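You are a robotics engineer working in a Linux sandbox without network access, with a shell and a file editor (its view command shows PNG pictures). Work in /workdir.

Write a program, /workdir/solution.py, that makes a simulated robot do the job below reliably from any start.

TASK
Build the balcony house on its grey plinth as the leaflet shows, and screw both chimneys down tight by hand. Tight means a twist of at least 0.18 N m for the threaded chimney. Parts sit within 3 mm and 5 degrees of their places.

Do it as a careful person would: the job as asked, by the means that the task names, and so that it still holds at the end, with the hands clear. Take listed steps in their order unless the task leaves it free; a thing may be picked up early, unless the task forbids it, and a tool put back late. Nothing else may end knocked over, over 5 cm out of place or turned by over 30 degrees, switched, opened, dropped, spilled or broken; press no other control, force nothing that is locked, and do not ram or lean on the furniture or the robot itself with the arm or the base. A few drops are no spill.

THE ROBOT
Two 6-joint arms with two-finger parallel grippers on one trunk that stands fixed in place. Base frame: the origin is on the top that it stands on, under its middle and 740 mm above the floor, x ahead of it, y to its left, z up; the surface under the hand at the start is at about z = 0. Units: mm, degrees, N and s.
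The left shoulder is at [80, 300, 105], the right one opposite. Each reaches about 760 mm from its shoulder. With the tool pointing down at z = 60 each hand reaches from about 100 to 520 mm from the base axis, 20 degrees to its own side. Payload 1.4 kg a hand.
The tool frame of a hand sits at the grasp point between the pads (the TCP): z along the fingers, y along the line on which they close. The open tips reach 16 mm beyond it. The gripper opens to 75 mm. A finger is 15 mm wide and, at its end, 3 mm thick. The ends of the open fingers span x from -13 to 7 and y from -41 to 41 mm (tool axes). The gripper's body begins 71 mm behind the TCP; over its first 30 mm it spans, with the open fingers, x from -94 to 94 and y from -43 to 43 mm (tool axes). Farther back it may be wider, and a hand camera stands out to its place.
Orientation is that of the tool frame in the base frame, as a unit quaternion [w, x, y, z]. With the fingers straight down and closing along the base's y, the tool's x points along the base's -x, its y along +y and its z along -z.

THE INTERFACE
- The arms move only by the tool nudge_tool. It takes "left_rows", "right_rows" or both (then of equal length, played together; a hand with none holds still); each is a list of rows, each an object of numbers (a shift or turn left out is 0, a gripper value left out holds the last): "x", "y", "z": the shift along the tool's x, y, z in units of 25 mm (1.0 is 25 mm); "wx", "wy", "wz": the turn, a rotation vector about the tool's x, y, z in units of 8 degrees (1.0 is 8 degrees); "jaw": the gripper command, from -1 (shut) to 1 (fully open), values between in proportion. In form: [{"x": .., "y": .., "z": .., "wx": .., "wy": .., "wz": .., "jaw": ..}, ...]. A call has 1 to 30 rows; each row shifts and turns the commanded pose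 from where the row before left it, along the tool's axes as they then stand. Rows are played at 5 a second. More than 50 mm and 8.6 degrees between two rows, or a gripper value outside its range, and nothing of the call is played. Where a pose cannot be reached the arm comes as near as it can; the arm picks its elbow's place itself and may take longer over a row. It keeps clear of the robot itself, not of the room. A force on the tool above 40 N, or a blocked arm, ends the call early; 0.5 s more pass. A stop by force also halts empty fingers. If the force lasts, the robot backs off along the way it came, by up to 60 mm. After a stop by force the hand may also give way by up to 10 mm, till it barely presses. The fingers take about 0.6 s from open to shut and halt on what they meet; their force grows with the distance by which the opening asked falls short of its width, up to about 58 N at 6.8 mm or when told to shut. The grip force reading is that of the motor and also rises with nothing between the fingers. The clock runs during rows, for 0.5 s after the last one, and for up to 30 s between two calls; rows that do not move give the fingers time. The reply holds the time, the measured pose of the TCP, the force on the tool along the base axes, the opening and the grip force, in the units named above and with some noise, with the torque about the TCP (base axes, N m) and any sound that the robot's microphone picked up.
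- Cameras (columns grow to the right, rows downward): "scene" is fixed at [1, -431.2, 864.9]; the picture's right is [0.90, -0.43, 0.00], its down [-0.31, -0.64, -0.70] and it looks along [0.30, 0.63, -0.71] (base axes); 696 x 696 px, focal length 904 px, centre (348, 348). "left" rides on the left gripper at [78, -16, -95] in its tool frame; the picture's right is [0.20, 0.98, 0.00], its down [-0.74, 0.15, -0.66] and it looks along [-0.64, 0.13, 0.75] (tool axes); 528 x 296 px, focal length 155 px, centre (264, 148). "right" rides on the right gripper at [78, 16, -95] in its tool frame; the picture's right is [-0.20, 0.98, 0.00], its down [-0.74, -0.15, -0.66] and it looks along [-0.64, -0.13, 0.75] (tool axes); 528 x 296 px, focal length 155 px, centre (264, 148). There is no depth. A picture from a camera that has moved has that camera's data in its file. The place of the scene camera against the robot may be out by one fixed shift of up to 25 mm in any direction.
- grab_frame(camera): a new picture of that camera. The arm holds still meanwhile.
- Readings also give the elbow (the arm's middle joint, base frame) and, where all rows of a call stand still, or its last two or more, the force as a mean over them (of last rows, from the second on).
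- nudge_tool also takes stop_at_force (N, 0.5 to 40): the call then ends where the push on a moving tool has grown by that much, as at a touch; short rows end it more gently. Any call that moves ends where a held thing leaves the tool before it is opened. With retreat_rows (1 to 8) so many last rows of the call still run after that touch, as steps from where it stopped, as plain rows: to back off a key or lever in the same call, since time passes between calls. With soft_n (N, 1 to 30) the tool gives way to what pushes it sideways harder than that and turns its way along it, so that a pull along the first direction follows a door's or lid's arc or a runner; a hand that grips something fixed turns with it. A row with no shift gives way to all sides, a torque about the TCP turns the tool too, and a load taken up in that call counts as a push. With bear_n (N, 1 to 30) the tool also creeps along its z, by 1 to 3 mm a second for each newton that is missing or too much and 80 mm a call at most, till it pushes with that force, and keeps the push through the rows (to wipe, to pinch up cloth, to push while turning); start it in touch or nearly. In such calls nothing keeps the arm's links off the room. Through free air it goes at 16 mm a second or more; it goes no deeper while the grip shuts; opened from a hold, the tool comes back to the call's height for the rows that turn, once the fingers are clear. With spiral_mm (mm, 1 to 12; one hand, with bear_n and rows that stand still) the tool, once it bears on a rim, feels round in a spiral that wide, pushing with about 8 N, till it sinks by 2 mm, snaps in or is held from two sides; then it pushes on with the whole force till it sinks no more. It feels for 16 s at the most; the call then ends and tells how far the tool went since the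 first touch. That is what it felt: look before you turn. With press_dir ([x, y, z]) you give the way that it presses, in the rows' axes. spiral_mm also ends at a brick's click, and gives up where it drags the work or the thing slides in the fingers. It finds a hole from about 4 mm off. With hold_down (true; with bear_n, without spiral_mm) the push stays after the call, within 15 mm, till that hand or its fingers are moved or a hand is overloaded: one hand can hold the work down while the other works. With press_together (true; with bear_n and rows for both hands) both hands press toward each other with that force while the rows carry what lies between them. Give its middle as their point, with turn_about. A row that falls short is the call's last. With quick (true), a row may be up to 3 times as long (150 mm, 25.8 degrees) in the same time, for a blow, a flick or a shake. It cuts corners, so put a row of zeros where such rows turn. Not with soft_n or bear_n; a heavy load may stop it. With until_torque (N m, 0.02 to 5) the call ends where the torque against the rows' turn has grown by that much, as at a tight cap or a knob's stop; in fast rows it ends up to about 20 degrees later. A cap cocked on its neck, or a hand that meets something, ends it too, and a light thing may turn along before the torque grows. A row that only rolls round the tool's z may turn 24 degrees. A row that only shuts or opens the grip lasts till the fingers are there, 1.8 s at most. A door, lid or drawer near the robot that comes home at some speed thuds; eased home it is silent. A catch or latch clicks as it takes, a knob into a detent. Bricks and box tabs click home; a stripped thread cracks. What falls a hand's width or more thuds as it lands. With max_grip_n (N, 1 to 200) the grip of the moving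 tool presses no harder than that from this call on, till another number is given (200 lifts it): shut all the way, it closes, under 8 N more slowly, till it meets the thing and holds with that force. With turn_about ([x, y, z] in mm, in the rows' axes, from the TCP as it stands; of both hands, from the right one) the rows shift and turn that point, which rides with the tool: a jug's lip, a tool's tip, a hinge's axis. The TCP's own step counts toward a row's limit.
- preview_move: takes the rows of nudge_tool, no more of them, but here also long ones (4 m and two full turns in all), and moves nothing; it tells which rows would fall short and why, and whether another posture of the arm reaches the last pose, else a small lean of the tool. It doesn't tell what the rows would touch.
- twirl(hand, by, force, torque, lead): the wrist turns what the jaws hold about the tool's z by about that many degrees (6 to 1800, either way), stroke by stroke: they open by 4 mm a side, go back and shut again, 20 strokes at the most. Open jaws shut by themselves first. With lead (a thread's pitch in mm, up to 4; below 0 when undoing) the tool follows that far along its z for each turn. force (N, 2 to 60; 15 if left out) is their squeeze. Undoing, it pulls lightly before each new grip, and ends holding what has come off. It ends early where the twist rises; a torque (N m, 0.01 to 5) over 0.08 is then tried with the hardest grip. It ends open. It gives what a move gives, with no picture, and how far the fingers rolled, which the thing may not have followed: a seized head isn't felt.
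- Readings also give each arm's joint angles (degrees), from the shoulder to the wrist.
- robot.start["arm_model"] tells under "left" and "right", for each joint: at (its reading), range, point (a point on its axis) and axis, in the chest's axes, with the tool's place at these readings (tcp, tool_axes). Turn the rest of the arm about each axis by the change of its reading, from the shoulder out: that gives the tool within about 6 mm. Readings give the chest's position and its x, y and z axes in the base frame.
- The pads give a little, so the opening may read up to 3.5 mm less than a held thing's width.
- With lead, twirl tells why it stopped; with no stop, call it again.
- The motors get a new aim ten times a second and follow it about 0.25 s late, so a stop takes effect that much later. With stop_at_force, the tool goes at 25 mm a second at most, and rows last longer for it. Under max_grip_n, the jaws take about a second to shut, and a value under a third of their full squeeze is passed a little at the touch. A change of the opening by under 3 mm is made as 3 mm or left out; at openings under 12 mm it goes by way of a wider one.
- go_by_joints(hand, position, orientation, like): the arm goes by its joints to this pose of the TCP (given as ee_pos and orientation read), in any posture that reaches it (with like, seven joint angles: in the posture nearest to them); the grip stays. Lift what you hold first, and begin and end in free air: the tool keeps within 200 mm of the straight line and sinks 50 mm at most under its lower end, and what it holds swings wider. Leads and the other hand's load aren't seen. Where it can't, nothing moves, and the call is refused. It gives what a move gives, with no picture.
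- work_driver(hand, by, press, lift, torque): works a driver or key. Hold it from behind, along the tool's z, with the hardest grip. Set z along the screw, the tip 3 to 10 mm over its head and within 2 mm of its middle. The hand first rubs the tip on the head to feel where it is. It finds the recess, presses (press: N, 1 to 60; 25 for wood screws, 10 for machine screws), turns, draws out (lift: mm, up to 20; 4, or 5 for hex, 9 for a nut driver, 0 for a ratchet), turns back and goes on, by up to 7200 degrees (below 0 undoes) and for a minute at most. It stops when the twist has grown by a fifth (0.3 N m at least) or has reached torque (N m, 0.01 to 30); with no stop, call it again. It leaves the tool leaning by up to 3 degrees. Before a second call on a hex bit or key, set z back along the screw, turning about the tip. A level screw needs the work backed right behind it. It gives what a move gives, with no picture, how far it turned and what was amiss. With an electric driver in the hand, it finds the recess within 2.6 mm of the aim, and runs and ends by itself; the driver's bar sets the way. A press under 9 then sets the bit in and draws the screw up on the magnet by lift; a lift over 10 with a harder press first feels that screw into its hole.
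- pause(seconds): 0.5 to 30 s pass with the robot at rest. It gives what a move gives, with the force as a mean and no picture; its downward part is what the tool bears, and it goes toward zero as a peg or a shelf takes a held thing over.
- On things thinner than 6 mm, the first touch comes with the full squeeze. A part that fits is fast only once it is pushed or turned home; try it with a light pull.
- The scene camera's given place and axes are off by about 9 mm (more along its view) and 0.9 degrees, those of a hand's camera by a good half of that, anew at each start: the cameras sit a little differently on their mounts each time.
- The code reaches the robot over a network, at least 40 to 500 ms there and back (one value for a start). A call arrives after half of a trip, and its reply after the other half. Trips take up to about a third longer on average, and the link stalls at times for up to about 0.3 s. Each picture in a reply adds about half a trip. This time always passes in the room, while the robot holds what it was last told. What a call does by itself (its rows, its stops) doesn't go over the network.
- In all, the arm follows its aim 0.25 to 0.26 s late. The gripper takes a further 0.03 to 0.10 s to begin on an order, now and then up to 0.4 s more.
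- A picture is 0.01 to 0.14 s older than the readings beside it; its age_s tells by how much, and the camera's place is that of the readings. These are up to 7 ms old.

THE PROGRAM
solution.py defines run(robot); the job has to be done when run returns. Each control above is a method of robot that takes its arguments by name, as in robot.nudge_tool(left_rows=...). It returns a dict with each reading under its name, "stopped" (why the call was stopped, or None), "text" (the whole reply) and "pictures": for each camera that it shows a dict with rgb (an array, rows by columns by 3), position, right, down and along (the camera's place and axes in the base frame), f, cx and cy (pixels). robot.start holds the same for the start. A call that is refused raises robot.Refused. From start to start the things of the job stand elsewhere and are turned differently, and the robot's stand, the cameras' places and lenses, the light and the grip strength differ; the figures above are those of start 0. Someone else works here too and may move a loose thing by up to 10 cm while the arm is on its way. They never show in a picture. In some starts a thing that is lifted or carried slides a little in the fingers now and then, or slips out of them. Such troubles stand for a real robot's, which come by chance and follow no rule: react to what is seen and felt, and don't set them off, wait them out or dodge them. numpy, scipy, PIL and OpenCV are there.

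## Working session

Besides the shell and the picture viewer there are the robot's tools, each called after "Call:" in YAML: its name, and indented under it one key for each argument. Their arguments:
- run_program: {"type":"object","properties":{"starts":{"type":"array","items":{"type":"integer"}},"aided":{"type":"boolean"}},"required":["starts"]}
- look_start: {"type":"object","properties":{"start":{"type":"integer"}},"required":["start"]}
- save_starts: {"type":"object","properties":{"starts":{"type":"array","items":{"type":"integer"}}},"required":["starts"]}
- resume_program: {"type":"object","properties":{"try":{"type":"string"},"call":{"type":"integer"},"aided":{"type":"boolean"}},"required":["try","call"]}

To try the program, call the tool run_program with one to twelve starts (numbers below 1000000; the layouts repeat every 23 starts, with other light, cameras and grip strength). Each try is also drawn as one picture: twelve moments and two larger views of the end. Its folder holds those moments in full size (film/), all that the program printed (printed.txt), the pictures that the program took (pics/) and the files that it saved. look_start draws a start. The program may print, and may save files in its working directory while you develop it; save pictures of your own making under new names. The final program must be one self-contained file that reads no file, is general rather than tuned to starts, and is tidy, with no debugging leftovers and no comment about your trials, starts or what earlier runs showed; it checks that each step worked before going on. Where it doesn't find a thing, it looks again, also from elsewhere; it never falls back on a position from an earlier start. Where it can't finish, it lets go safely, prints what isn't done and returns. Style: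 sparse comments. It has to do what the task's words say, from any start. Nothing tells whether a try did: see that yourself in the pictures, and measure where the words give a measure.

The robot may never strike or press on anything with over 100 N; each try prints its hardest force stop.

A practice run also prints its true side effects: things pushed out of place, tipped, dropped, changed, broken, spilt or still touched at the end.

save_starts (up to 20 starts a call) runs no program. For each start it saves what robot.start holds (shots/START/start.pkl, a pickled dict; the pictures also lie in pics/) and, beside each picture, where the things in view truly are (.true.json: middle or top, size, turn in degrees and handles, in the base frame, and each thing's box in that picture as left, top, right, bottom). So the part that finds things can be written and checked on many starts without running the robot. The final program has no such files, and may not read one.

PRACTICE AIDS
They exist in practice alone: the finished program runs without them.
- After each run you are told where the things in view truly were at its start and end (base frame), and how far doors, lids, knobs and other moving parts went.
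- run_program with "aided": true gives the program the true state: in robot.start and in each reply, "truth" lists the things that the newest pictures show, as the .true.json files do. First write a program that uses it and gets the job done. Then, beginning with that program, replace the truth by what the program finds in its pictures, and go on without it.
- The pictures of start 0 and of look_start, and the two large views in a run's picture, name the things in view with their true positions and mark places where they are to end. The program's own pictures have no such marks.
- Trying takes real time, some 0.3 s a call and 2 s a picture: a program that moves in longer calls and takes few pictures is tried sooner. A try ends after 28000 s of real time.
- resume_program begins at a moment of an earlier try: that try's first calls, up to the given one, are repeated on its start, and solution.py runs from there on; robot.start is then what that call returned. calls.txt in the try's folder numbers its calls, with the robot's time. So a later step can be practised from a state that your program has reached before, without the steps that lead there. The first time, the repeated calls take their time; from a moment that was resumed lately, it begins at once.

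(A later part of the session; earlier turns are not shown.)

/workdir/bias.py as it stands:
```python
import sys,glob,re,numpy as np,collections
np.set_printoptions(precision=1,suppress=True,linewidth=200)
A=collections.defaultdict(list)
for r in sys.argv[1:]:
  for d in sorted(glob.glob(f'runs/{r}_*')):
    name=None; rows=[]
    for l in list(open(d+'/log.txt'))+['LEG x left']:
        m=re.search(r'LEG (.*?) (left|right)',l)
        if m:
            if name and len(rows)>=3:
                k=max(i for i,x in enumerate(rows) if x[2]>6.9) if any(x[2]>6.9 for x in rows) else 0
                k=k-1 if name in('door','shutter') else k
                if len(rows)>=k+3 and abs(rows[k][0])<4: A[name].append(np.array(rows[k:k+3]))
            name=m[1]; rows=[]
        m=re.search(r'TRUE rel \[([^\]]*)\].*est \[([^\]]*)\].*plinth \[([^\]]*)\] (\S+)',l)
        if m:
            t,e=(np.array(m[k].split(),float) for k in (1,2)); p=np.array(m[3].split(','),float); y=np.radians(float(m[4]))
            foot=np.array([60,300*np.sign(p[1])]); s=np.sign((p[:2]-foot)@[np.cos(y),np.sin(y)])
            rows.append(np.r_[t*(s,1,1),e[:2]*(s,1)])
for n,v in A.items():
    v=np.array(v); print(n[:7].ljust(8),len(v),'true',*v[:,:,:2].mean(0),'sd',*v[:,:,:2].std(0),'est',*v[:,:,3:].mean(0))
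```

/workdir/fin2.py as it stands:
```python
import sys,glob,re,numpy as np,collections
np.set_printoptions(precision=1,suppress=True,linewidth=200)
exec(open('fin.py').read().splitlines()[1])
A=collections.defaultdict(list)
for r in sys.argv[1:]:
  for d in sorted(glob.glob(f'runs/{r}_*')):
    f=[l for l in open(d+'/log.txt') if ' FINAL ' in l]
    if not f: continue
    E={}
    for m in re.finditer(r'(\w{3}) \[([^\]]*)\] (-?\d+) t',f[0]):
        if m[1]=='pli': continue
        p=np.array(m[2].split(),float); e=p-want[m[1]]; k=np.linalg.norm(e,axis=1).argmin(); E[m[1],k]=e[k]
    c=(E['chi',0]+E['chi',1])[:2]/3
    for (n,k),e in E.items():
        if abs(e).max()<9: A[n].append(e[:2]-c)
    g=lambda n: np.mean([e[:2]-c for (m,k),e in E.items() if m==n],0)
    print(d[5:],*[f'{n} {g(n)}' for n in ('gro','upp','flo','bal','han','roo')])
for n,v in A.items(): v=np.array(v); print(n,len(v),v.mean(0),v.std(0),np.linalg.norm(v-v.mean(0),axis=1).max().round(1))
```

Call:
run_program:
  starts: [41,42,43,44,45,46,48,50,51,53,57,59]
  aided: true

```text
start 41: the program ran to its end; ended at 1191 s after 854 calls; force stops 0; side effects: none; picture: runs/020_start41/film.png
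truly, at the start (base frame, mm): house plinth middle [353.0, 82.0, 106.0], turned -71.0 degrees; ground storey middle [180.0, 473.0, 35.0], turned 131.0 degrees; balcony floor middle [313.0, 306.0, 9.0], turned 18.0 degrees; upper storey middle [513.0, 414.0, 36.0], turned 27.0 degrees; tiled roof middle [359.0, 522.0, 18.0], turned 77.0 degrees; house door middle [430.0, -105.0, 38.0], turned -90.0 degrees; balcony shutter middle [430.0, -47.0, 38.0], turned -90.0 degrees; balcony shutter middle [430.0, -163.0, 38.0], turned -90.0 degrees; baluster middle [341.0, 212.0, 20.0], turned -137.0 degrees; baluster middle [205.0, 167.0, 20.0], turned -24.0 degrees; baluster middle [243.0, 47.0, 20.0], turned 88.0 degrees; baluster middle [253.0, -158.0, 20.0], turned -77.0 degrees; handrail middle [486.0, 241.0, 6.0], turned -90.0 degrees; threaded chimney middle [198.0, 96.0, 15.0], turned 52.0 degrees; threaded chimney middle [148.0, 85.0, 15.0], turned 82.0 degrees; bus roof middle [380.0, -305.0, 13.0], turned 0.0 degrees
truly, at the end (base frame, mm): house plinth middle [354.0, 82.0, 106.0], turned -73.0 degrees; ground storey middle [381.0, 90.0, 55.0], turned -72.0 degrees; upper storey middle [381.0, 90.0, 133.0], turned -72.0 degrees; tiled roof middle [382.0, 90.0, 187.0], turned -72.0 degrees; balcony shutter middle [357.0, 113.0, 133.0], turned -72.0 degrees; balcony shutter middle [376.0, 58.0, 133.0], turned -72.0 degrees; baluster middle [309.0, 124.0, 118.0], turned -123.0 degrees; baluster middle [330.0, 56.0, 118.0], turned -22.0 degrees; baluster middle [319.0, 90.0, 118.0], turned 90.0 degrees; baluster middle [341.0, 21.0, 118.0], turned -75.0 degrees; handrail middle [325.0, 72.0, 135.0], turned -72.0 degrees; threaded chimney middle [368.0, 134.0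, 220.0], turned 20.0 degrees; threaded chimney middle [395.0, 48.0, 220.0], turned 152.0 degrees; bus chassis middle [215.0, -580.0, 19.0], turned -90.0 degrees; wheel set middle [225.0, -388.0, 20.0], turned -90.0 degrees; wheel set middle [317.0, -388.0, 20.0], turned -90.0 degrees
Setback: the left arm was held up
The house is built and both chimneys are tight.

start 42: the program ran to its end; ended at 3081 s after 1545 calls; force stops 0; side effects: none; picture: runs/020_start42/film.png
truly, at the start (base frame, mm): house plinth middle [445.0, -217.0, 106.0], turned -108.0 degrees; ground storey middle [273.0, 269.0, 35.0], turned 137.0 degrees; balcony floor middle [266.0, -21.0, 9.0], turned -97.0 degrees; upper storey middle [479.0, -11.0, 36.0], turned 70.0 degrees; tiled roof middle [525.0, 189.0, 18.0], turned 152.0 degrees; house door middle [430.0, -405.0, 38.0], turned -90.0 degrees; balcony shutter middle [430.0, -347.0, 38.0], turned -90.0 degrees; balcony shutter middle [430.0, -463.0, 38.0], turned -90.0 degrees; baluster middle [224.0, -509.0, 20.0], turned -92.0 degrees; baluster middle [308.0, -326.0, 20.0], turned 136.0 degrees; baluster middle [394.0, -520.0, 20.0], turned 128.0 degrees; baluster middle [512.0, -397.0, 20.0], turned 162.0 degrees; handrail middle [374.0, 3.0, 6.0], turned -84.0 degrees; threaded chimney middle [276.0, -185.0, 15.0], turned 98.0 degrees; threaded chimney middle [242.0, -371.0, 15.0], turned -32.0 degrees; bus bonnet middle [222.0, -605.0, 14.0], turned -90.0 degrees
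truly, at the end (base frame, mm): house plinth middle [420.0, -205.0, 106.0], turned -128.0 degrees; ground storey middle [443.0, -223.0, 55.0], turned -128.0 degrees; balcony floor middle [424.0, -209.0, 99.0], turned -128.0 degrees; upper storey middle [442.0, -224.0, 133.0], turned -128.0 degrees; tiled roof middle [408.0, -192.0, 150.0], turned 52.0 degrees; house door middle [430.0, -214.0, 57.0], turned -128.0 degrees; baluster middle [361.0, -227.0, 118.0], turned -171.0 degrees; baluster middle [427.0, -142.0, 118.0], turned -88.0 degrees; baluster middle [383.0, -199.0, 118.0], turned 35.0 degrees; baluster middle [405.0, -171.0, 118.0], turned -164.0 degrees; handrail middle [395.0, -184.0, 135.0], turned -128.0 degrees; threaded chimney middle [276.0, -185.0, 15.0], turned 98.0 degrees; threaded chimney middle [242.0, -371.0, 15.0], turned -32.0 degrees; leaflet middle [639.0, -200.0, 133.0], turned -90.0 degrees
Setback: the ground storey is not in its place
Setback: injected drop
Setback: the roof is not in its place
Setback: the roof lay where it could not be gripped
Setback: the roof is not in the fingers as it should be
Setback: the roof is not to be found
Setback: the roof is not in the fingers as it should be
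Setback: the roof is not in the fingers as it should be
Setback: the roof is not in the fingers as it should be
Setback: the roof is not in the fingers as it should be
Setback: the handrail is not in its place

start 43: the program ran to its end; ended at 1135 s after 779 calls; force stops 0; side effects: none; picture: runs/020_start43/film.png
truly, at the start (base frame, mm): house plinth middle [402.0, 219.0, 106.0], turned -93.0 degrees; ground storey middle [279.0, 659.0, 35.0], turned -66.0 degrees; balcony floor middle [216.0, 393.0, 9.0], turned 98.0 degrees; upper storey middle [418.0, 444.0, 36.0], turned 27.0 degrees; tiled roof middle [531.0, 576.0, 18.0], turned 3.0 degrees; house door middle [430.0, -5.0, 38.0], turned -90.0 degrees; balcony shutter middle [430.0, 53.0, 38.0], turned -90.0 degrees; balcony shutter middle [430.0, -63.0, 38.0], turned -90.0 degrees; baluster middle [273.0, 182.0, 20.0], turned -117.0 degrees; baluster middle [235.0, 161.0, 20.0], turned -60.0 degrees; baluster middle [272.0, 75.0, 20.0], turned 136.0 degrees; baluster middle [502.0, -38.0, 20.0], turned 71.0 degrees; handrail middle [500.0, 222.0, 6.0], turned 82.0 degrees; threaded chimney middle [297.0, 266.0, 15.0], turned -108.0 degrees; threaded chimney middle [248.0, 20.0, 15.0], turned 105.0 degrees; bus bumper middle [407.0, -286.0, 7.0], turned -90.0 degrees
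truly, at the end (base frame, mm): house plinth middle [413.0, 207.0, 106.0], turned -54.0 degrees; ground storey middle [435.0, 223.0, 55.0], turned -55.0 degrees; balcony floor middle [418.0, 210.0, 99.0], turned -54.0 degrees; upper storey middle [435.0, 224.0, 133.0], turned -54.0 degrees; tiled roof middle [436.0, 224.0, 187.0], turned -55.0 degrees; house door middle [422.0, 215.0, 57.0], turned -55.0 degrees; balcony shutter middle [405.0, 239.0, 133.0], turned -54.0 degrees; balcony shutter middle [441.0, 192.0, 133.0], turned -54.0 degrees; baluster middle [356.0, 233.0, 118.0], turned 31.0 degrees; baluster middle [377.0, 203.0, 118.0], turned -38.0 degrees; baluster middle [398.0, 174.0, 118.0], turned 130.0 degrees; baluster middle [419.0, 145.0, 118.0], turned 63.0 degrees; handrail middle [387.0, 188.0, 135.0], turned -54.0 degrees; threaded chimney middle [409.0, 260.0, 220.0], turned -95.0 degrees; threaded chimney middle [462.0, 187.0, 220.0], turned 163.0 degrees; bus chassis middle [215.0, -480.0, 19.0], turned -90.0 degrees
The house is built and both chimneys are tight.

start 44: the program ran to its end; ended at 998 s after 780 calls; force stops 0; side effects: none; picture: runs/020_start44/film.png
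truly, at the start (base frame, mm): house plinth middle [413.0, 201.0, 106.0], turned -176.0 degrees; ground storey middle [199.0, 516.0, 35.0], turned 80.0 degrees; balcony floor middle [376.0, 398.0, 9.0], turned -87.0 degrees; upper storey middle [547.0, 550.0, 36.0], turned 112.0 degrees; tiled roof middle [391.0, 596.0, 18.0], turned 111.0 degrees; house door middle [430.0, -5.0, 38.0], turned -90.0 degrees; balcony shutter middle [430.0, 53.0, 38.0], turned -90.0 degrees; balcony shutter middle [430.0, -63.0, 38.0], turned -90.0 degrees; baluster middle [293.0, 12.0, 20.0], turned -14.0 degrees; baluster middle [482.0, 82.0, 20.0], turned 43.0 degrees; baluster middle [349.0, -130.0, 20.0], turned -22.0 degrees; baluster middle [455.0, -109.0, 20.0], turned -92.0 degrees; handrail middle [169.0, 228.0, 6.0], turned 86.0 degrees; threaded chimney middle [289.0, 289.0, 15.0], turned -142.0 degrees; threaded chimney middle [245.0, 195.0, 15.0], turned -22.0 degrees; bus bumper middle [407.0, -286.0, 7.0], turned -90.0 degrees
truly, at the end (base frame, mm): house plinth middle [396.0, 207.0, 106.0], turned -164.0 degrees; ground storey middle [404.0, 180.0, 55.0], turned -164.0 degrees; balcony floor middle [398.0, 201.0, 99.0], turned -165.0 degrees; upper storey middle [404.0, 180.0, 133.0], turned -165.0 degrees; tiled roof middle [403.0, 181.0, 187.0], turned 16.0 degrees; house door middle [399.0, 194.0, 57.0], turned -164.0 degrees; balcony shutter middle [429.0, 202.0, 133.0], turned -165.0 degrees; balcony shutter middle [372.0, 187.0, 133.0], turned -165.0 degrees; baluster middle [405.0, 242.0, 118.0], turned -119.0 degrees; baluster middle [440.0, 252.0, 118.0], turned 56.0 degrees; baluster middle [336.0, 223.0, 118.0], turned 48.0 degrees; baluster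 middle [371.0, 233.0, 118.0], turned -46.0 degrees; handrail middle [388.0, 238.0, 135.0], turned -165.0 degrees; threaded chimney middle [447.0, 192.0, 220.0], turned -120.0 degrees; threaded chimney middle [360.0, 168.0, 220.0], turned 11.0 degrees
The house is built and both chimneys are tight.

start 45: the program ran to its end; ended at 1684 s after 1065 calls; force stops 0; side effects: none; picture: runs/020_start45/film.png
truly, at the start (base frame, mm): house plinth middle [425.0, 123.0, 106.0], turned 16.0 degrees; ground storey middle [89.0, 445.0, 35.0], turned 130.0 degrees; balcony floor middle [314.0, 325.0, 9.0], turned -86.0 degrees; upper storey middle [426.0, 319.0, 36.0], turned -107.0 degrees; tiled roof middle [368.0, 531.0, 18.0], turned -90.0 degrees; house door middle [430.0, -105.0, 38.0], turned -90.0 degrees; balcony shutter middle [430.0, -47.0, 38.0], turned -90.0 degrees; balcony shutter middle [430.0, -163.0, 38.0], turned -90.0 degrees; baluster middle [309.0, -164.0, 20.0], turned 96.0 degrees; baluster middle [275.0, 69.0, 20.0], turned -6.0 degrees; baluster middle [492.0, -78.0, 20.0], turned -165.0 degrees; baluster middle [513.0, -145.0, 20.0], turned -69.0 degrees; handrail middle [453.0, -2.0, 6.0], turned -7.0 degrees; threaded chimney middle [216.0, 144.0, 15.0], turned 125.0 degrees; threaded chimney middle [285.0, 206.0, 15.0], turned 13.0 degrees; bus roof middle [380.0, -305.0, 13.0], turned 0.0 degrees
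truly, at the end (base frame, mm): house plinth middle [433.0, 147.0, 106.0], turned -66.0 degrees; ground storey middle [459.0, 158.0, 55.0], turned -67.0 degrees; balcony floor middle [438.0, 149.0, 99.0], turned -66.0 degrees; upper storey middle [459.0, 158.0, 133.0], turned -66.0 degrees; tiled roof middle [459.0, 158.0, 187.0], turned 114.0 degrees; house door middle [445.0, 151.0, 57.0], turned -67.0 degrees; balcony shutter middle [433.0, 179.0, 133.0], turned -66.0 degrees; balcony shutter middle [457.0, 124.0, 133.0], turned -66.0 degrees; baluster middle [426.0, 85.0, 118.0], turned 68.0 degrees; baluster middle [382.0, 183.0, 118.0], turned 7.0 degrees; baluster middle [396.0, 150.0, 118.0], turned -171.0 degrees; baluster middle [412.0, 117.0, 118.0], turned -81.0 degrees; handrail middle [404.0, 133.0, 135.0], turned -66.0 degrees; threaded chimney middle [477.0, 118.0, 220.0], turned 60.0 degrees; threaded chimney middle [441.0, 200.0, 220.0], turned -69.0 degrees; bus chassis middle [215.0, -580.0, 19.0], turned -90.0 degrees
Setback: the left arm was held up
Setback: the upper storey has slid in the fingers, or its place has moved
Setback: the baluster has slid in the fingers, or its place has moved
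The house is built and both chimneys are tight.

start 46: the program ran to its end; ended at 1230 s after 859 calls; force stops 0; side effects: none; picture: runs/020_start46/film.png
truly, at the start (base frame, mm): house plinth middle [428.0, 203.0, 106.0], turned 176.0 degrees; ground storey middle [123.0, 483.0, 35.0], turned 105.0 degrees; balcony floor middle [238.0, 409.0, 9.0], turned -92.0 degrees; upper storey middle [452.0, 362.0, 36.0], turned -54.0 degrees; tiled roof middle [484.0, 558.0, 18.0], turned -113.0 degrees; house door middle [430.0, -5.0, 38.0], turned -90.0 degrees; balcony shutter middle [430.0, 53.0, 38.0], turned -90.0 degrees; balcony shutter middle [430.0, -63.0, 38.0], turned -90.0 degrees; baluster middle [303.0, 235.0, 20.0], turned -113.0 degrees; baluster middle [239.0, 127.0, 20.0], turned -104.0 degrees; baluster middle [501.0, 4.0, 20.0], turned 94.0 degrees; baluster middle [465.0, 81.0, 20.0], turned -96.0 degrees; handrail middle [160.0, 680.0, 6.0], turned -125.0 degrees; threaded chimney middle [216.0, 249.0, 15.0], turned 14.0 degrees; threaded chimney middle [298.0, 35.0, 15.0], turned -2.0 degrees; bus bumper middle [407.0, -286.0, 7.0], turned -90.0 degrees
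truly, at the end (base frame, mm): house plinth middle [423.0, 183.0, 106.0], turned -165.0 degrees; ground storey middle [429.0, 156.0, 55.0], turned -165.0 degrees; balcony floor middle [424.0, 177.0, 99.0], turned -165.0 degrees; upper storey middle [429.0, 157.0, 133.0], turned -165.0 degrees; tiled roof middle [430.0, 157.0, 187.0], turned -165.0 degrees; house door middle [426.0, 171.0, 57.0], turned -165.0 degrees; balcony shutter middle [453.0, 178.0, 133.0], turned -165.0 degrees; balcony shutter middle [396.0, 163.0, 133.0], turned -165.0 degrees; baluster middle [431.0, 217.0, 118.0], turned -92.0 degrees; baluster middle [397.0, 208.0, 118.0], turned 99.0 degrees; baluster middle [362.0, 199.0, 118.0], turned 136.0 degrees; baluster middle [467.0, 226.0, 118.0], turned -118.0 degrees; handrail middle [414.0, 213.0, 135.0], turned -165.0 degrees; threaded chimney middle [386.0, 144.0, 220.0], turned -76.0 degrees; threaded chimney middle [473.0, 167.0, 220.0], turned -27.0 degrees; bus chassis middle [215.0, -480.0, 19.0], turned -90.0 degrees
The house is built and both chimneys are tight.

start 48: the program ran to its end; ended at 1465 s after 998 calls; force stops 0; side effects: none; picture: runs/020_start48/film.png
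truly, at the start (base frame, mm): house plinth middle [363.0, 122.0, 106.0], turned -91.0 degrees; ground storey middle [254.0, 496.0, 35.0], turned -111.0 degrees; balcony floor middle [210.0, 302.0, 9.0], turned 161.0 degrees; upper storey middle [617.0, 406.0, 36.0], turned -43.0 degrees; tiled roof middle [409.0, 497.0, 18.0], turned -71.0 degrees; house door middle [430.0, -105.0, 38.0], turned -90.0 degrees; balcony shutter middle [430.0, -47.0, 38.0], turned -90.0 degrees; balcony shutter middle [430.0, -163.0, 38.0], turned -90.0 degrees; baluster middle [510.0, 141.0, 20.0], turned 120.0 degrees; baluster middle [378.0, 294.0, 20.0], turned 1.0 degrees; baluster middle [379.0, 11.0, 20.0], turned 159.0 degrees; baluster middle [318.0, 11.0, 20.0], turned -10.0 degrees; handrail middle [467.0, 245.0, 6.0], turned -98.0 degrees; threaded chimney middle [225.0, 13.0, 15.0], turned 13.0 degrees; threaded chimney middle [216.0, 85.0, 15.0], turned -97.0 degrees; bus roof middle [380.0, -305.0, 13.0], turned 0.0 degrees
truly, at the end (base frame, mm): house plinth middle [370.0, 126.0, 106.0], turned -68.0 degrees; ground storey middle [397.0, 137.0, 55.0], turned -68.0 degrees; balcony floor middle [375.0, 128.0, 99.0], turned -68.0 degrees; upper storey middle [395.0, 136.0, 133.0], turned -68.0 degrees; tiled roof middle [396.0, 136.0, 187.0], turned 112.0 degrees; balcony shutter middle [370.0, 158.0, 133.0], turned -68.0 degrees; balcony shutter middle [393.0, 103.0, 133.0], turned -68.0 degrees; baluster middle [360.0, 65.0, 118.0], turned 127.0 degrees; baluster middle [319.0, 164.0, 118.0], turned 7.0 degrees; baluster middle [346.0, 98.0, 118.0], turned 154.0 degrees; baluster middle [333.0, 131.0, 118.0], turned -1.0 degrees; handrail middle [339.0,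 115.0, 135.0], turned 113.0 degrees; threaded chimney middle [413.0, 95.0, 220.0], turned 63.0 degrees; threaded chimney middle [379.0, 178.0, 220.0], turned -103.0 degrees; bus chassis middle [215.0, -580.0, 19.0], turned -90.0 degrees; bus bumper middle [407.0, -386.0, 7.0], turned -90.0 degrees
Setback: the door is not in its place
Setback: the door lay where it could not be gripped
Setback: injected drop
Setback: the baluster lay where it could not be gripped
The house is built and both chimneys are tight.

start 50: the program ran to its end; ended at 1403 s after 837 calls; force stops 0; side effects: none; picture: runs/020_start50/film.png
truly, at the start (base frame, mm): house plinth middle [412.0, -196.0, 106.0], turned -105.0 degrees; ground storey middle [182.0, 181.0, 35.0], turned 90.0 degrees; balcony floor middle [296.0, 1.0, 9.0], turned -93.0 degrees; upper storey middle [470.0, 23.0, 36.0], turned -88.0 degrees; tiled roof middle [364.0, 216.0, 18.0], turned -112.0 degrees; house door middle [430.0, -405.0, 38.0], turned -90.0 degrees; balcony shutter middle [430.0, -347.0, 38.0], turned -90.0 degrees; balcony shutter middle [430.0, -463.0, 38.0], turned -90.0 degrees; baluster middle [277.0, -355.0, 20.0], turned 152.0 degrees; baluster middle [258.0, -182.0, 20.0], turned 43.0 degrees; baluster middle [319.0, -390.0, 6.0], turned -90.0 degrees; baluster middle [228.0, -251.0, 20.0], turned 45.0 degrees; handrail middle [416.0, 24.0, 6.0], turned 88.0 degrees; threaded chimney middle [161.0, -108.0, 15.0], turned 101.0 degrees; threaded chimney middle [218.0, -349.0, 15.0], turned -124.0 degrees; lacquer tin middle [490.0, 345.0, 31.0], turned -90.0 degrees
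truly, at the end (base frame, mm): house plinth middle [393.0, -186.0, 106.0], turned -124.0 degrees; ground storey middle [415.0, -202.0, 55.0], turned -124.0 degrees; balcony floor middle [396.0, -189.0, 99.0], turned -124.0 degrees; upper storey middle [415.0, -202.0, 133.0], turned -123.0 degrees; tiled roof middle [415.0, -202.0, 187.0], turned -124.0 degrees; house door middle [402.0, -192.0, 57.0], turned -124.0 degrees; balcony shutter middle [419.0, -168.0, 133.0], turned -123.0 degrees; balcony shutter middle [386.0, -219.0, 133.0], turned -123.0 degrees; baluster middle [355.0, -184.0, 118.0], turned -123.0 degrees; baluster middle [394.0, -124.0, 118.0], turned 88.0 degrees; baluster middle [335.0, -214.0, 118.0], turned 11.0 degrees; baluster middle [375.0, -154.0, 118.0], turned 117.0 degrees; handrail middle [365.0, -169.0, 135.0], turned 57.0 degrees; threaded chimney middle [441.0, -165.0, 220.0], turned -35.0 degrees; threaded chimney middle [391.0, -239.0, 220.0], turned -84.0 degrees; bus bonnet middle [222.0, -605.0, 14.0], turned -90.0 degrees
The house is built and both chimneys are tight.

start 51: the program ran to its end; ended at 1040 s after 597 calls; force stops 0; side effects: none; picture: runs/020_start51/film.png
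truly, at the start (base frame, mm): house plinth middle [399.0, 206.0, 106.0], turned -90.0 degrees; ground storey middle [177.0, 405.0, 35.0], turned 67.0 degrees; balcony floor middle [348.0, 408.0, 9.0], turned 168.0 degrees; upper storey middle [291.0, 575.0, 36.0], turned 108.0 degrees; tiled roof middle [400.0, 605.0, 18.0], turned -90.0 degrees; house door middle [430.0, -5.0, 38.0], turned -90.0 degrees; balcony shutter middle [430.0, 53.0, 38.0], turned -90.0 degrees; balcony shutter middle [430.0, -63.0, 38.0], turned -90.0 degrees; baluster middle [478.0, 345.0, 20.0], turned -97.0 degrees; baluster middle [485.0, 85.0, 20.0], turned 100.0 degrees; baluster middle [251.0, 52.0, 20.0], turned 115.0 degrees; baluster middle [268.0, 171.0, 20.0], turned 40.0 degrees; handrail middle [504.0, 606.0, 6.0], turned -92.0 degrees; threaded chimney middle [181.0, 117.0, 15.0], turned 76.0 degrees; threaded chimney middle [292.0, 95.0, 15.0], turned 17.0 degrees; bus bumper middle [407.0, -286.0, 7.0], turned -90.0 degrees
truly, at the end (base frame, mm): house plinth middle [403.0, 203.0, 106.0], turned -54.0 degrees; ground storey middle [426.0, 218.0, 55.0], turned -55.0 degrees; balcony floor middle [407.0, 207.0, 99.0], turned -54.0 degrees; upper storey middle [426.0, 219.0, 133.0], turned -55.0 degrees; tiled roof middle [400.0, 605.0, 18.0], turned -90.0 degrees; house door middle [413.0, 210.0, 57.0], turned -54.0 degrees; balcony shutter middle [397.0, 235.0, 134.0], turned -55.0 degrees; balcony shutter middle [431.0, 186.0, 134.0], turned -55.0 degrees; baluster middle [503.0, 190.0, 7.0], turned 47.0 degrees; baluster middle [485.0, 85.0, 20.0], turned 100.0 degrees; baluster middle [251.0, 52.0, 20.0], turned 115.0 degrees; baluster middle [345.0, 229.0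, 118.0], turned 57.0 degrees; handrail middle [504.0, 606.0, 6.0], turned -92.0 degrees; threaded chimney middle [181.0, 117.0, 15.0], turned 76.0 degrees; threaded chimney middle [292.0, 95.0, 15.0], turned 17.0 degrees; lacquer tin middle [490.0, 745.0, 31.0], turned -90.0 degrees
Setback: injected drop
Setback: the baluster lay where it could not be gripped
Setback: neither hand can get at the baluster, even to push it
Setback: the baluster lay where it could not be gripped
Setback: neither hand can get at the baluster, even to push it
Setback: the baluster lay where it could not be gripped
Setback: neither hand can get at the baluster, even to push it
Setback: the baluster lay where it could not be gripped
Setback: neither hand can get at the baluster, even to push it
Setback: the baluster lay where it could not be gripped
Setback: neither hand can get at the baluster, even to push it
Setback: the baluster lay where it could not be gripped
Setback: neither hand can get at the baluster, even to push it
Setback: the baluster lay where it could not be gripped
Not done: baluster not fitted, baluster not fitted, baluster not fitted, handrail not fitted, roof not fitted, chimney not fitted, chimney not fitted

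start 53: the program ran to its end; ended at 1481 s after 1030 calls; force stops 0; side effects: none; picture: runs/020_start53/film.png
truly, at the start (base frame, mm): house plinth middle [378.0, -181.0, 106.0], turned 27.0 degrees; ground storey middle [237.0, 196.0, 35.0], turned 60.0 degrees; balcony floor middle [318.0, 7.0, 9.0], turned -90.0 degrees; upper storey middle [497.0, 75.0, 36.0], turned -177.0 degrees; tiled roof middle [379.0, 269.0, 18.0], turned 86.0 degrees; house door middle [430.0, -405.0, 38.0], turned -90.0 degrees; balcony shutter middle [430.0, -347.0, 38.0], turned -90.0 degrees; balcony shutter middle [430.0, -463.0, 38.0], turned -90.0 degrees; baluster middle [481.0, -514.0, 20.0], turned -62.0 degrees; baluster middle [225.0, -283.0, 20.0], turned -136.0 degrees; baluster middle [473.0, -359.0, 20.0], turned -126.0 degrees; baluster middle [556.0, -498.0, 20.0], turned 82.0 degrees; handrail middle [162.0, -131.0, 6.0], turned -78.0 degrees; threaded chimney middle [239.0, -149.0, 15.0], turned -106.0 degrees; threaded chimney middle [284.0, -338.0, 15.0], turned -21.0 degrees; lacquer tin middle [490.0, 345.0, 31.0], turned -90.0 degrees
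truly, at the end (base frame, mm): house plinth middle [388.0, -182.0, 106.0], turned -13.0 degrees; ground storey middle [394.0, -155.0, 55.0], turned -13.0 degrees; balcony floor middle [389.0, -177.0, 99.0], turned -13.0 degrees; upper storey middle [394.0, -155.0, 133.0], turned -14.0 degrees; tiled roof middle [394.0, -155.0, 187.0], turned -13.0 degrees; balcony shutter middle [362.0, -163.0, 133.0], turned -14.0 degrees; balcony shutter middle [419.0, -177.0, 133.0], turned -14.0 degrees; baluster middle [397.0, -218.0, 118.0], turned -39.0 degrees; baluster middle [327.0, -201.0, 118.0], turned -166.0 degrees; baluster middle [362.0, -210.0, 118.0], turned -112.0 degrees; baluster middle [432.0, -226.0, 118.0], turned 77.0 degrees; handrail middle [380.0, -213.0, 135.0], turned 167.0 degrees; threaded chimney middle [350.0, -145.0, 220.0], turned -142.0 degrees; threaded chimney middle [438.0, -165.0, 220.0], turned -62.0 degrees; bus bonnet middle [222.0, -605.0, 14.0], turned -90.0 degrees; wheel set middle [225.0, -688.0, 20.0], turned -90.0 degrees
Setback: injected drop
Setback: the shutter lay where it could not be gripped
Setback: injected drop
Setback: the chimney lay where it could not be gripped
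The house is built and both chimneys are tight.

start 57: the program ran to its end; ended at 1600 s after 962 calls; force stops 0; side effects: none; picture: runs/020_start57/film.png
truly, at the start (base frame, mm): house plinth middle [395.0, 221.0, 106.0], turned -94.0 degrees; ground storey middle [298.0, 590.0, 35.0], turned -19.0 degrees; balcony floor middle [213.0, 417.0, 9.0], turned -128.0 degrees; upper storey middle [454.0, 362.0, 36.0], turned 6.0 degrees; tiled roof middle [526.0, 562.0, 18.0], turned -157.0 degrees; house door middle [430.0, -5.0, 38.0], turned -90.0 degrees; balcony shutter middle [430.0, 53.0, 38.0], turned -90.0 degrees; balcony shutter middle [430.0, -63.0, 38.0], turned -90.0 degrees; baluster middle [532.0, -83.0, 20.0], turned -13.0 degrees; baluster middle [511.0, 153.0, 20.0], turned -146.0 degrees; baluster middle [392.0, 103.0, 20.0], turned 26.0 degrees; baluster middle [314.0, 84.0, 20.0], turned 88.0 degrees; handrail middle [228.0, 129.0, 6.0], turned 96.0 degrees; threaded chimney middle [295.0, 269.0, 15.0], turned 133.0 degrees; threaded chimney middle [290.0, 185.0, 15.0], turned -165.0 degrees; bus bumper middle [407.0, -286.0, 7.0], turned -90.0 degrees
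truly, at the end (base frame, mm): house plinth middle [425.0, 227.0, 106.0], turned -154.0 degrees; ground storey middle [437.0, 202.0, 55.0], turned -153.0 degrees; balcony floor middle [426.0, 222.0, 99.0], turned -153.0 degrees; upper storey middle [438.0, 202.0, 133.0], turned -154.0 degrees; tiled roof middle [438.0, 203.0, 187.0], turned -154.0 degrees; baluster middle [361.0, 230.0, 118.0], turned 53.0 degrees; baluster middle [394.0, 247.0, 118.0], turned -20.0 degrees; handrail middle [410.0, 255.0, 135.0], turned -153.0 degrees; threaded chimney middle [478.0, 221.0, 220.0], turned 160.0 degrees; threaded chimney middle [397.0, 182.0, 220.0], turned 117.0 degrees; bus chassis middle [215.0, -480.0, 19.0], turned -90.0 degrees; wheel set middle [225.0, -288.0, 20.0], turned -90.0 degrees; wheel set middle [317.0, -288.0, 20.0], turned -90.0 degrees
Setback: the left arm was held up
Setback: the left arm was held up
Setback: the left arm was held up
The house is built and both chimneys are tight.

start 59: the program ran to its end; ended at 1098 s after 834 calls; force stops 0; side effects: none; picture: runs/020_start59/film.png
truly, at the start (base frame, mm): house plinth middle [412.0, -198.0, 106.0], turned 57.0 degrees; ground storey middle [142.0, 91.0, 35.0], turned -96.0 degrees; balcony floor middle [283.0, 15.0, 9.0], turned 30.0 degrees; upper storey middle [542.0, 107.0, 36.0], turned -20.0 degrees; tiled roof middle [326.0, 234.0, 18.0], turned -86.0 degrees; house door middle [430.0, -405.0, 38.0], turned -90.0 degrees; balcony shutter middle [430.0, -347.0, 38.0], turned -90.0 degrees; balcony shutter middle [430.0, -463.0, 38.0], turned -90.0 degrees; baluster middle [418.0, -499.0, 20.0], turned 15.0 degrees; baluster middle [282.0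, -262.0, 20.0], turned -77.0 degrees; baluster middle [235.0, -399.0, 20.0], turned 28.0 degrees; baluster middle [260.0, -332.0, 20.0], turned 66.0 degrees; handrail middle [426.0, 4.0, 6.0], turned -80.0 degrees; threaded chimney middle [160.0, -216.0, 15.0], turned 9.0 degrees; threaded chimney middle [238.0, -287.0, 15.0], turned 13.0 degrees; lacquer tin middle [490.0, 345.0, 31.0], turned -90.0 degrees
truly, at the end (base frame, mm): house plinth middle [390.0, -194.0, 106.0], turned -16.0 degrees; ground storey middle [398.0, -167.0, 55.0], turned -16.0 degrees; balcony floor middle [391.0, -189.0, 99.0], turned -16.0 degrees; upper storey middle [397.0, -167.0, 133.0], turned -16.0 degrees; tiled roof middle [397.0, -167.0, 187.0], turned 164.0 degrees; balcony shutter middle [365.0, -173.0, 133.0], turned -16.0 degrees; baluster middle [328.0, -212.0, 118.0], turned -95.0 degrees; handrail middle [380.0, -230.0, 135.0], turned 164.0 degrees; threaded chimney middle [441.0, -180.0, 220.0], turned -112.0 degrees; threaded chimney middle [355.0, -155.0, 220.0], turned 81.0 degrees; bus bonnet middle [222.0, -605.0, 14.0], turned -90.0 degrees; wheel set middle [225.0, -688.0, 20.0], turned -90.0 degrees; wheel set middle [317.0, -688.0, 20.0], turned -90.0 degrees; bus roof middle [380.0, -605.0, 13.0], turned 0.0 degrees; bus bumper middle [407.0, -686.0, 7.0], turned -90.0 degrees; bus chassis middle [215.0, -880.0, 19.0], turned -90.0 degrees
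Setback: the door slipped out of the fingers
The house is built and both chimneys are tight.
```

```bash
cd /workdir && ls && wc -l src/*.py solution.py
```

```text
__pycache__
an2.py
an5.py
an8.py
bias.py
build.py
cfg.json
col.npz
data6.py
dev.py
dry.py
dry2.py
dry3.py
ed.py
exp1.py
fallen.py
fin.py
fin2.py
fr.pkl
lastpics.py
lay.py
leadplot.py
lg.sh
lint.py
mv.py
off.py
old
par.json
pics
probe4.py
probe5.py
probe6.py
probe7.py
probe8.py
probelib.py
resume.txt
runs
shots
slips.py
solution.py
src
start0
t1.py
t2.py
t3.py
t4.py
t5.py
t_duel.py
t_find.py
t_loc.py
t_rail.py
t_search.py
t_site.py
v
vw.py
Screwing (run 014): pitch 1 mm, ~1470 deg to seat, then torque_z reading rises 0.0064 Nm/deg (running 0.04+-0.025, sticking noise 0.07); house turns at 0.45; no crack at 0.46. 90 deg strokes at lean 42 feasible (+-60). Sim ~1.9 s real per sim s with whole house.
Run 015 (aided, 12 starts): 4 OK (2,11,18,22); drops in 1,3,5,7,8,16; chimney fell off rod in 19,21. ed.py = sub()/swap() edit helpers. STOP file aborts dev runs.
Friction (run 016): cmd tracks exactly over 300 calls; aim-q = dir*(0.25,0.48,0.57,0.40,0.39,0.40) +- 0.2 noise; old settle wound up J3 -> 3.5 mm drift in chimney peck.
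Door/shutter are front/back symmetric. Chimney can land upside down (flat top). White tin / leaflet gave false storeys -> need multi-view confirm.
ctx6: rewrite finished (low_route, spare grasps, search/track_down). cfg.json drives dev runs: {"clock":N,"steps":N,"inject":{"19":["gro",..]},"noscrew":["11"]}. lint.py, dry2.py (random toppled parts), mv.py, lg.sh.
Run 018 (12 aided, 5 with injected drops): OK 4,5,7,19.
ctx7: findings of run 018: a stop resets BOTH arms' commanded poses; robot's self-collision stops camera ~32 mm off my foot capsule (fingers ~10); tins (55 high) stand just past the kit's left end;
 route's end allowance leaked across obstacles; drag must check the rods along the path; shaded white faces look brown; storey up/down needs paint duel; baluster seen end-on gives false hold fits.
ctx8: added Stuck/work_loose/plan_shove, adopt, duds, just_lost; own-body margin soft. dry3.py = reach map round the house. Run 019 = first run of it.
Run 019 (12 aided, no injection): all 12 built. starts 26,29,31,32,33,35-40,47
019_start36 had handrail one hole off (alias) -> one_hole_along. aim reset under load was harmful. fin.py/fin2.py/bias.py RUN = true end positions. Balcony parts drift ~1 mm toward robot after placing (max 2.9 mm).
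   151 src/arm.py
   351 src/find.py
   488 src/job.py
   158 src/kin.py
    82 src/parts.py
   563 src/plan.py
   305 src/see.py
   125 src/solid.py
   295 src/watch.py
  2627 solution.py
  5145 total
```

```bash
cd /workdir && python fin.py 020; python fin2.py 020; python bias.py 020
```

```text
020_start41 14 worst 1.8 bal ang 1 flipped [] [('1457.44', ['0.22', '0.31', '0.32']), ('1451.83', ['0.21', '0.31', '0.32'])] thuds 0 crack 0
020_start42 0  ang  flipped [] [] thuds 0 crack 0
020_start43 14 worst 1.9 shu ang 1 flipped [] [('1459.21', ['0.1', '0.29', '0.39']), ('1461.09', ['0.21', '0.37', '0.49'])] thuds 0 crack 0
020_start44 14 worst 1.4 shu ang 1 flipped [] [('1460.67', ['0.25', '0.29', '0.45']), ('1459.19', ['0.22', '0.26', '0.41'])] thuds 0 crack 0
020_start45 14 worst 1.3 doo ang 1 flipped [] [('1473.66', ['0.23', '0.32', '0.37']), ('1464.58', ['0.25', '0.34', '0.39'])] thuds 0 crack 0
020_start46 14 worst 2.3 shu ang 0 flipped [] [('1457.62', ['0.2', '0.28', '0.42']), ('1454.02', ['0.24', '0.27', '0.39'])] thuds 0 crack 0
020_start48 14 worst 1.7 doo ang 1 flipped [] [('1457.04', ['0.19', '0.28', '0.36']), ('1462.92', ['0.09', '0.38', '0.39'])] thuds 2 crack 0
020_start50 14 worst 2.7 bal ang 1 flipped [] [('1457.55', ['0.3', '0.31', '0.35']), ('1454.58', ['0.27', '0.26', '0.44'])] thuds 0 crack 0
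020_start51 0  ang  flipped [] [] thuds 1 crack 0
020_start53 14 worst 1.6 bal ang 1 flipped [] [('1450.11', ['0.19', '0.32', '0.35']), ('1463.82', ['0.22', '0.36', '0.41'])] thuds 1 crack 0
020_start57 14 worst 2.6 bal ang 1 flipped [] [('1454.25', ['0.15', '0.42', '0.44']), ('1453.06', ['-0.15', '0.26', '0.37'])] thuds 0 crack 0
020_start59 14 worst 5.4 han ang 0 flipped [] [('1446.36', ['0.14', '0.33', '0.39']), ('1457.54', ['0.22', '0.27', '0.4'])] thuds 0 crack 0
020_start41 gro [ 0.6 -0.1] upp [ 0.6 -0.1] flo [-0.7  0.5] bal [0.6 0.7] han [1.5 0.7] roo [0.9 0.5]
020_start43 gro [ 0.1 -0.4] upp [-0.7  0.2] flo [0.6 0.4] bal [-0.1  0.7] han [ 0.2 -0.1] roo [-0.1  0.7]
020_start44 gro [-0.4  0.5] upp [-0.4  0.5] flo [-0.5  0.8] bal [-0.9  0.4] han [-1.1 -0. ] roo [ 0.2 -1.1]
020_start45 gro [0.8 0.1] upp [0.8 0.1] flo [ 0.5 -0.5] bal [ 0.6 -0.3] han [ 1.3 -0.6] roo [ 0.8 -0.2]
020_start46 gro [ 0.7 -0.3] upp [ 0.4 -1.2] flo [0.1 0.4] bal [0.3 1.1] han [0.4 0.5] roo [-0.5 -1.3]
020_start48 gro [-0.1  1.5] upp [ 0.1 -0.8] flo [-0.  -0.1] bal [-0.8 -0.6] han [-1.4 -0.9] roo [ 0.5 -0.1]
020_start50 gro [ 0.7 -0.5] upp [ 0.7 -0.5] flo [ 0.5 -1.3] bal [ 1.4 -0.9] han [ 1.3 -0.7] roo [ 0.7 -0.8]
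020_start53 gro [-0.1  0.2] upp [-0.1  0.2] flo [-0.1 -0.2] bal [-1.  -0.6] han [-0.7  0.2] roo [-0.1 -0.1]
020_start57 gro [ 0.2 -0.3] upp [-0.7  0.2] flo [ 1.3 -0.9] bal [1.6 0.1] han [1.2 0. ] roo [-1.2 -1. ]
020_start59 gro [-0.1  0.7] upp [-1.   0.4] flo [-0.7 -0.2] bal [-0.5 -2.2] han [ 0.  -5.2] roo [-1.   0.1]
gro 10 [0.2 0.1] [0.4 0.6] 1.4
flo 10 [ 0.1 -0.1] [0.6 0.6] 1.4
upp 10 [-0.  -0.1] [0.6 0.5] 1.1
roo 10 [ 0.  -0.3] [0.7 0.6] 1.3
doo 10 [0.2 0. ] [0.8 0.8] 1.9
shu 20 [0.  0.1] [1.  0.7] 2.1
bal 40 [ 0.1 -0.2] [0.9 1. ] 2.4
han 10 [ 0.3 -0.6] [1.  1.6] 4.6
chi 20 [0.  0.1] [0.2 0.3] 0.6
ground   12 true [-0.5 -0.1] [0.  0.4] [0.1 0.4] sd [0.7 0.6] [0.5 0.6] [0.4 0.5] est [-0.4  0.1] [0.7 0.8] [0.1 0.6]
door     12 true [-0.1 -0.6] [-0.2  0.1] [ 0.2 -0.5] sd [1.  0.6] [0.7 0.4] [0.7 0.8] est [-0.3  0. ] [-0.2  0.6] [ 0.1 -0.1]
floor    12 true [-0.5  0.1] [-0.5 -0.2] [-0.5 -0.2] sd [0.4 0.6] [0.6 0.6] [0.6 0.6] est [-0.1  0. ] [-0.3 -0.2] [-0.2 -0.5]
upper s  12 true [-0.6 -0.2] [-0.2  0.3] [-0.2  0.3] sd [0.4 1.3] [0.6 0.6] [0.6 0.6] est [-0.5 -0.3] [-0.2 -0. ] [-0.2  0.2]
shutter  24 true [-0.3 -0.5] [-0.3 -0.3] [-0.  -0.1] sd [0.7 0.8] [0.8 0.8] [0.7 0.7] est [-0.3 -0. ] [-0.3  0.3] [ 0. -0.]
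baluste  44 true [-0.7 -0.1] [-0.4 -0. ] [-0.5  0.3] sd [0.8 0.7] [0.7 0.7] [0.7 0.8] est [-0.1  0. ] [0.2 0.1] [-0.1  0.2]
handrai  11 true [-0.4 -0.2] [-0.3 -0. ] [-0.3 -0.1] sd [0.9 1.2] [0.8 0.9] [0.7 1.1] est [-0.2 -0.1] [-0.  -0.1] [-0.1 -0.2]
roof     13 true [ 0.3 -3.3] [ 0.2 -3.9] [ 0.2 -3.7] sd [ 0.8 12.7] [ 0.9 12.5] [ 0.9 12.6] est [0.  0.2] [ 0.  -0.7] [ 0.1 -0.1]
chimney  20 true [-0.1  0.2] [-0.2  0. ] [-0.1  0. ] sd [0.9 0.8] [0.4 0.4] [0.4 0.4] est [-0.5 -0. ] [-0.3  0.2] [-0.1  0.1]
```

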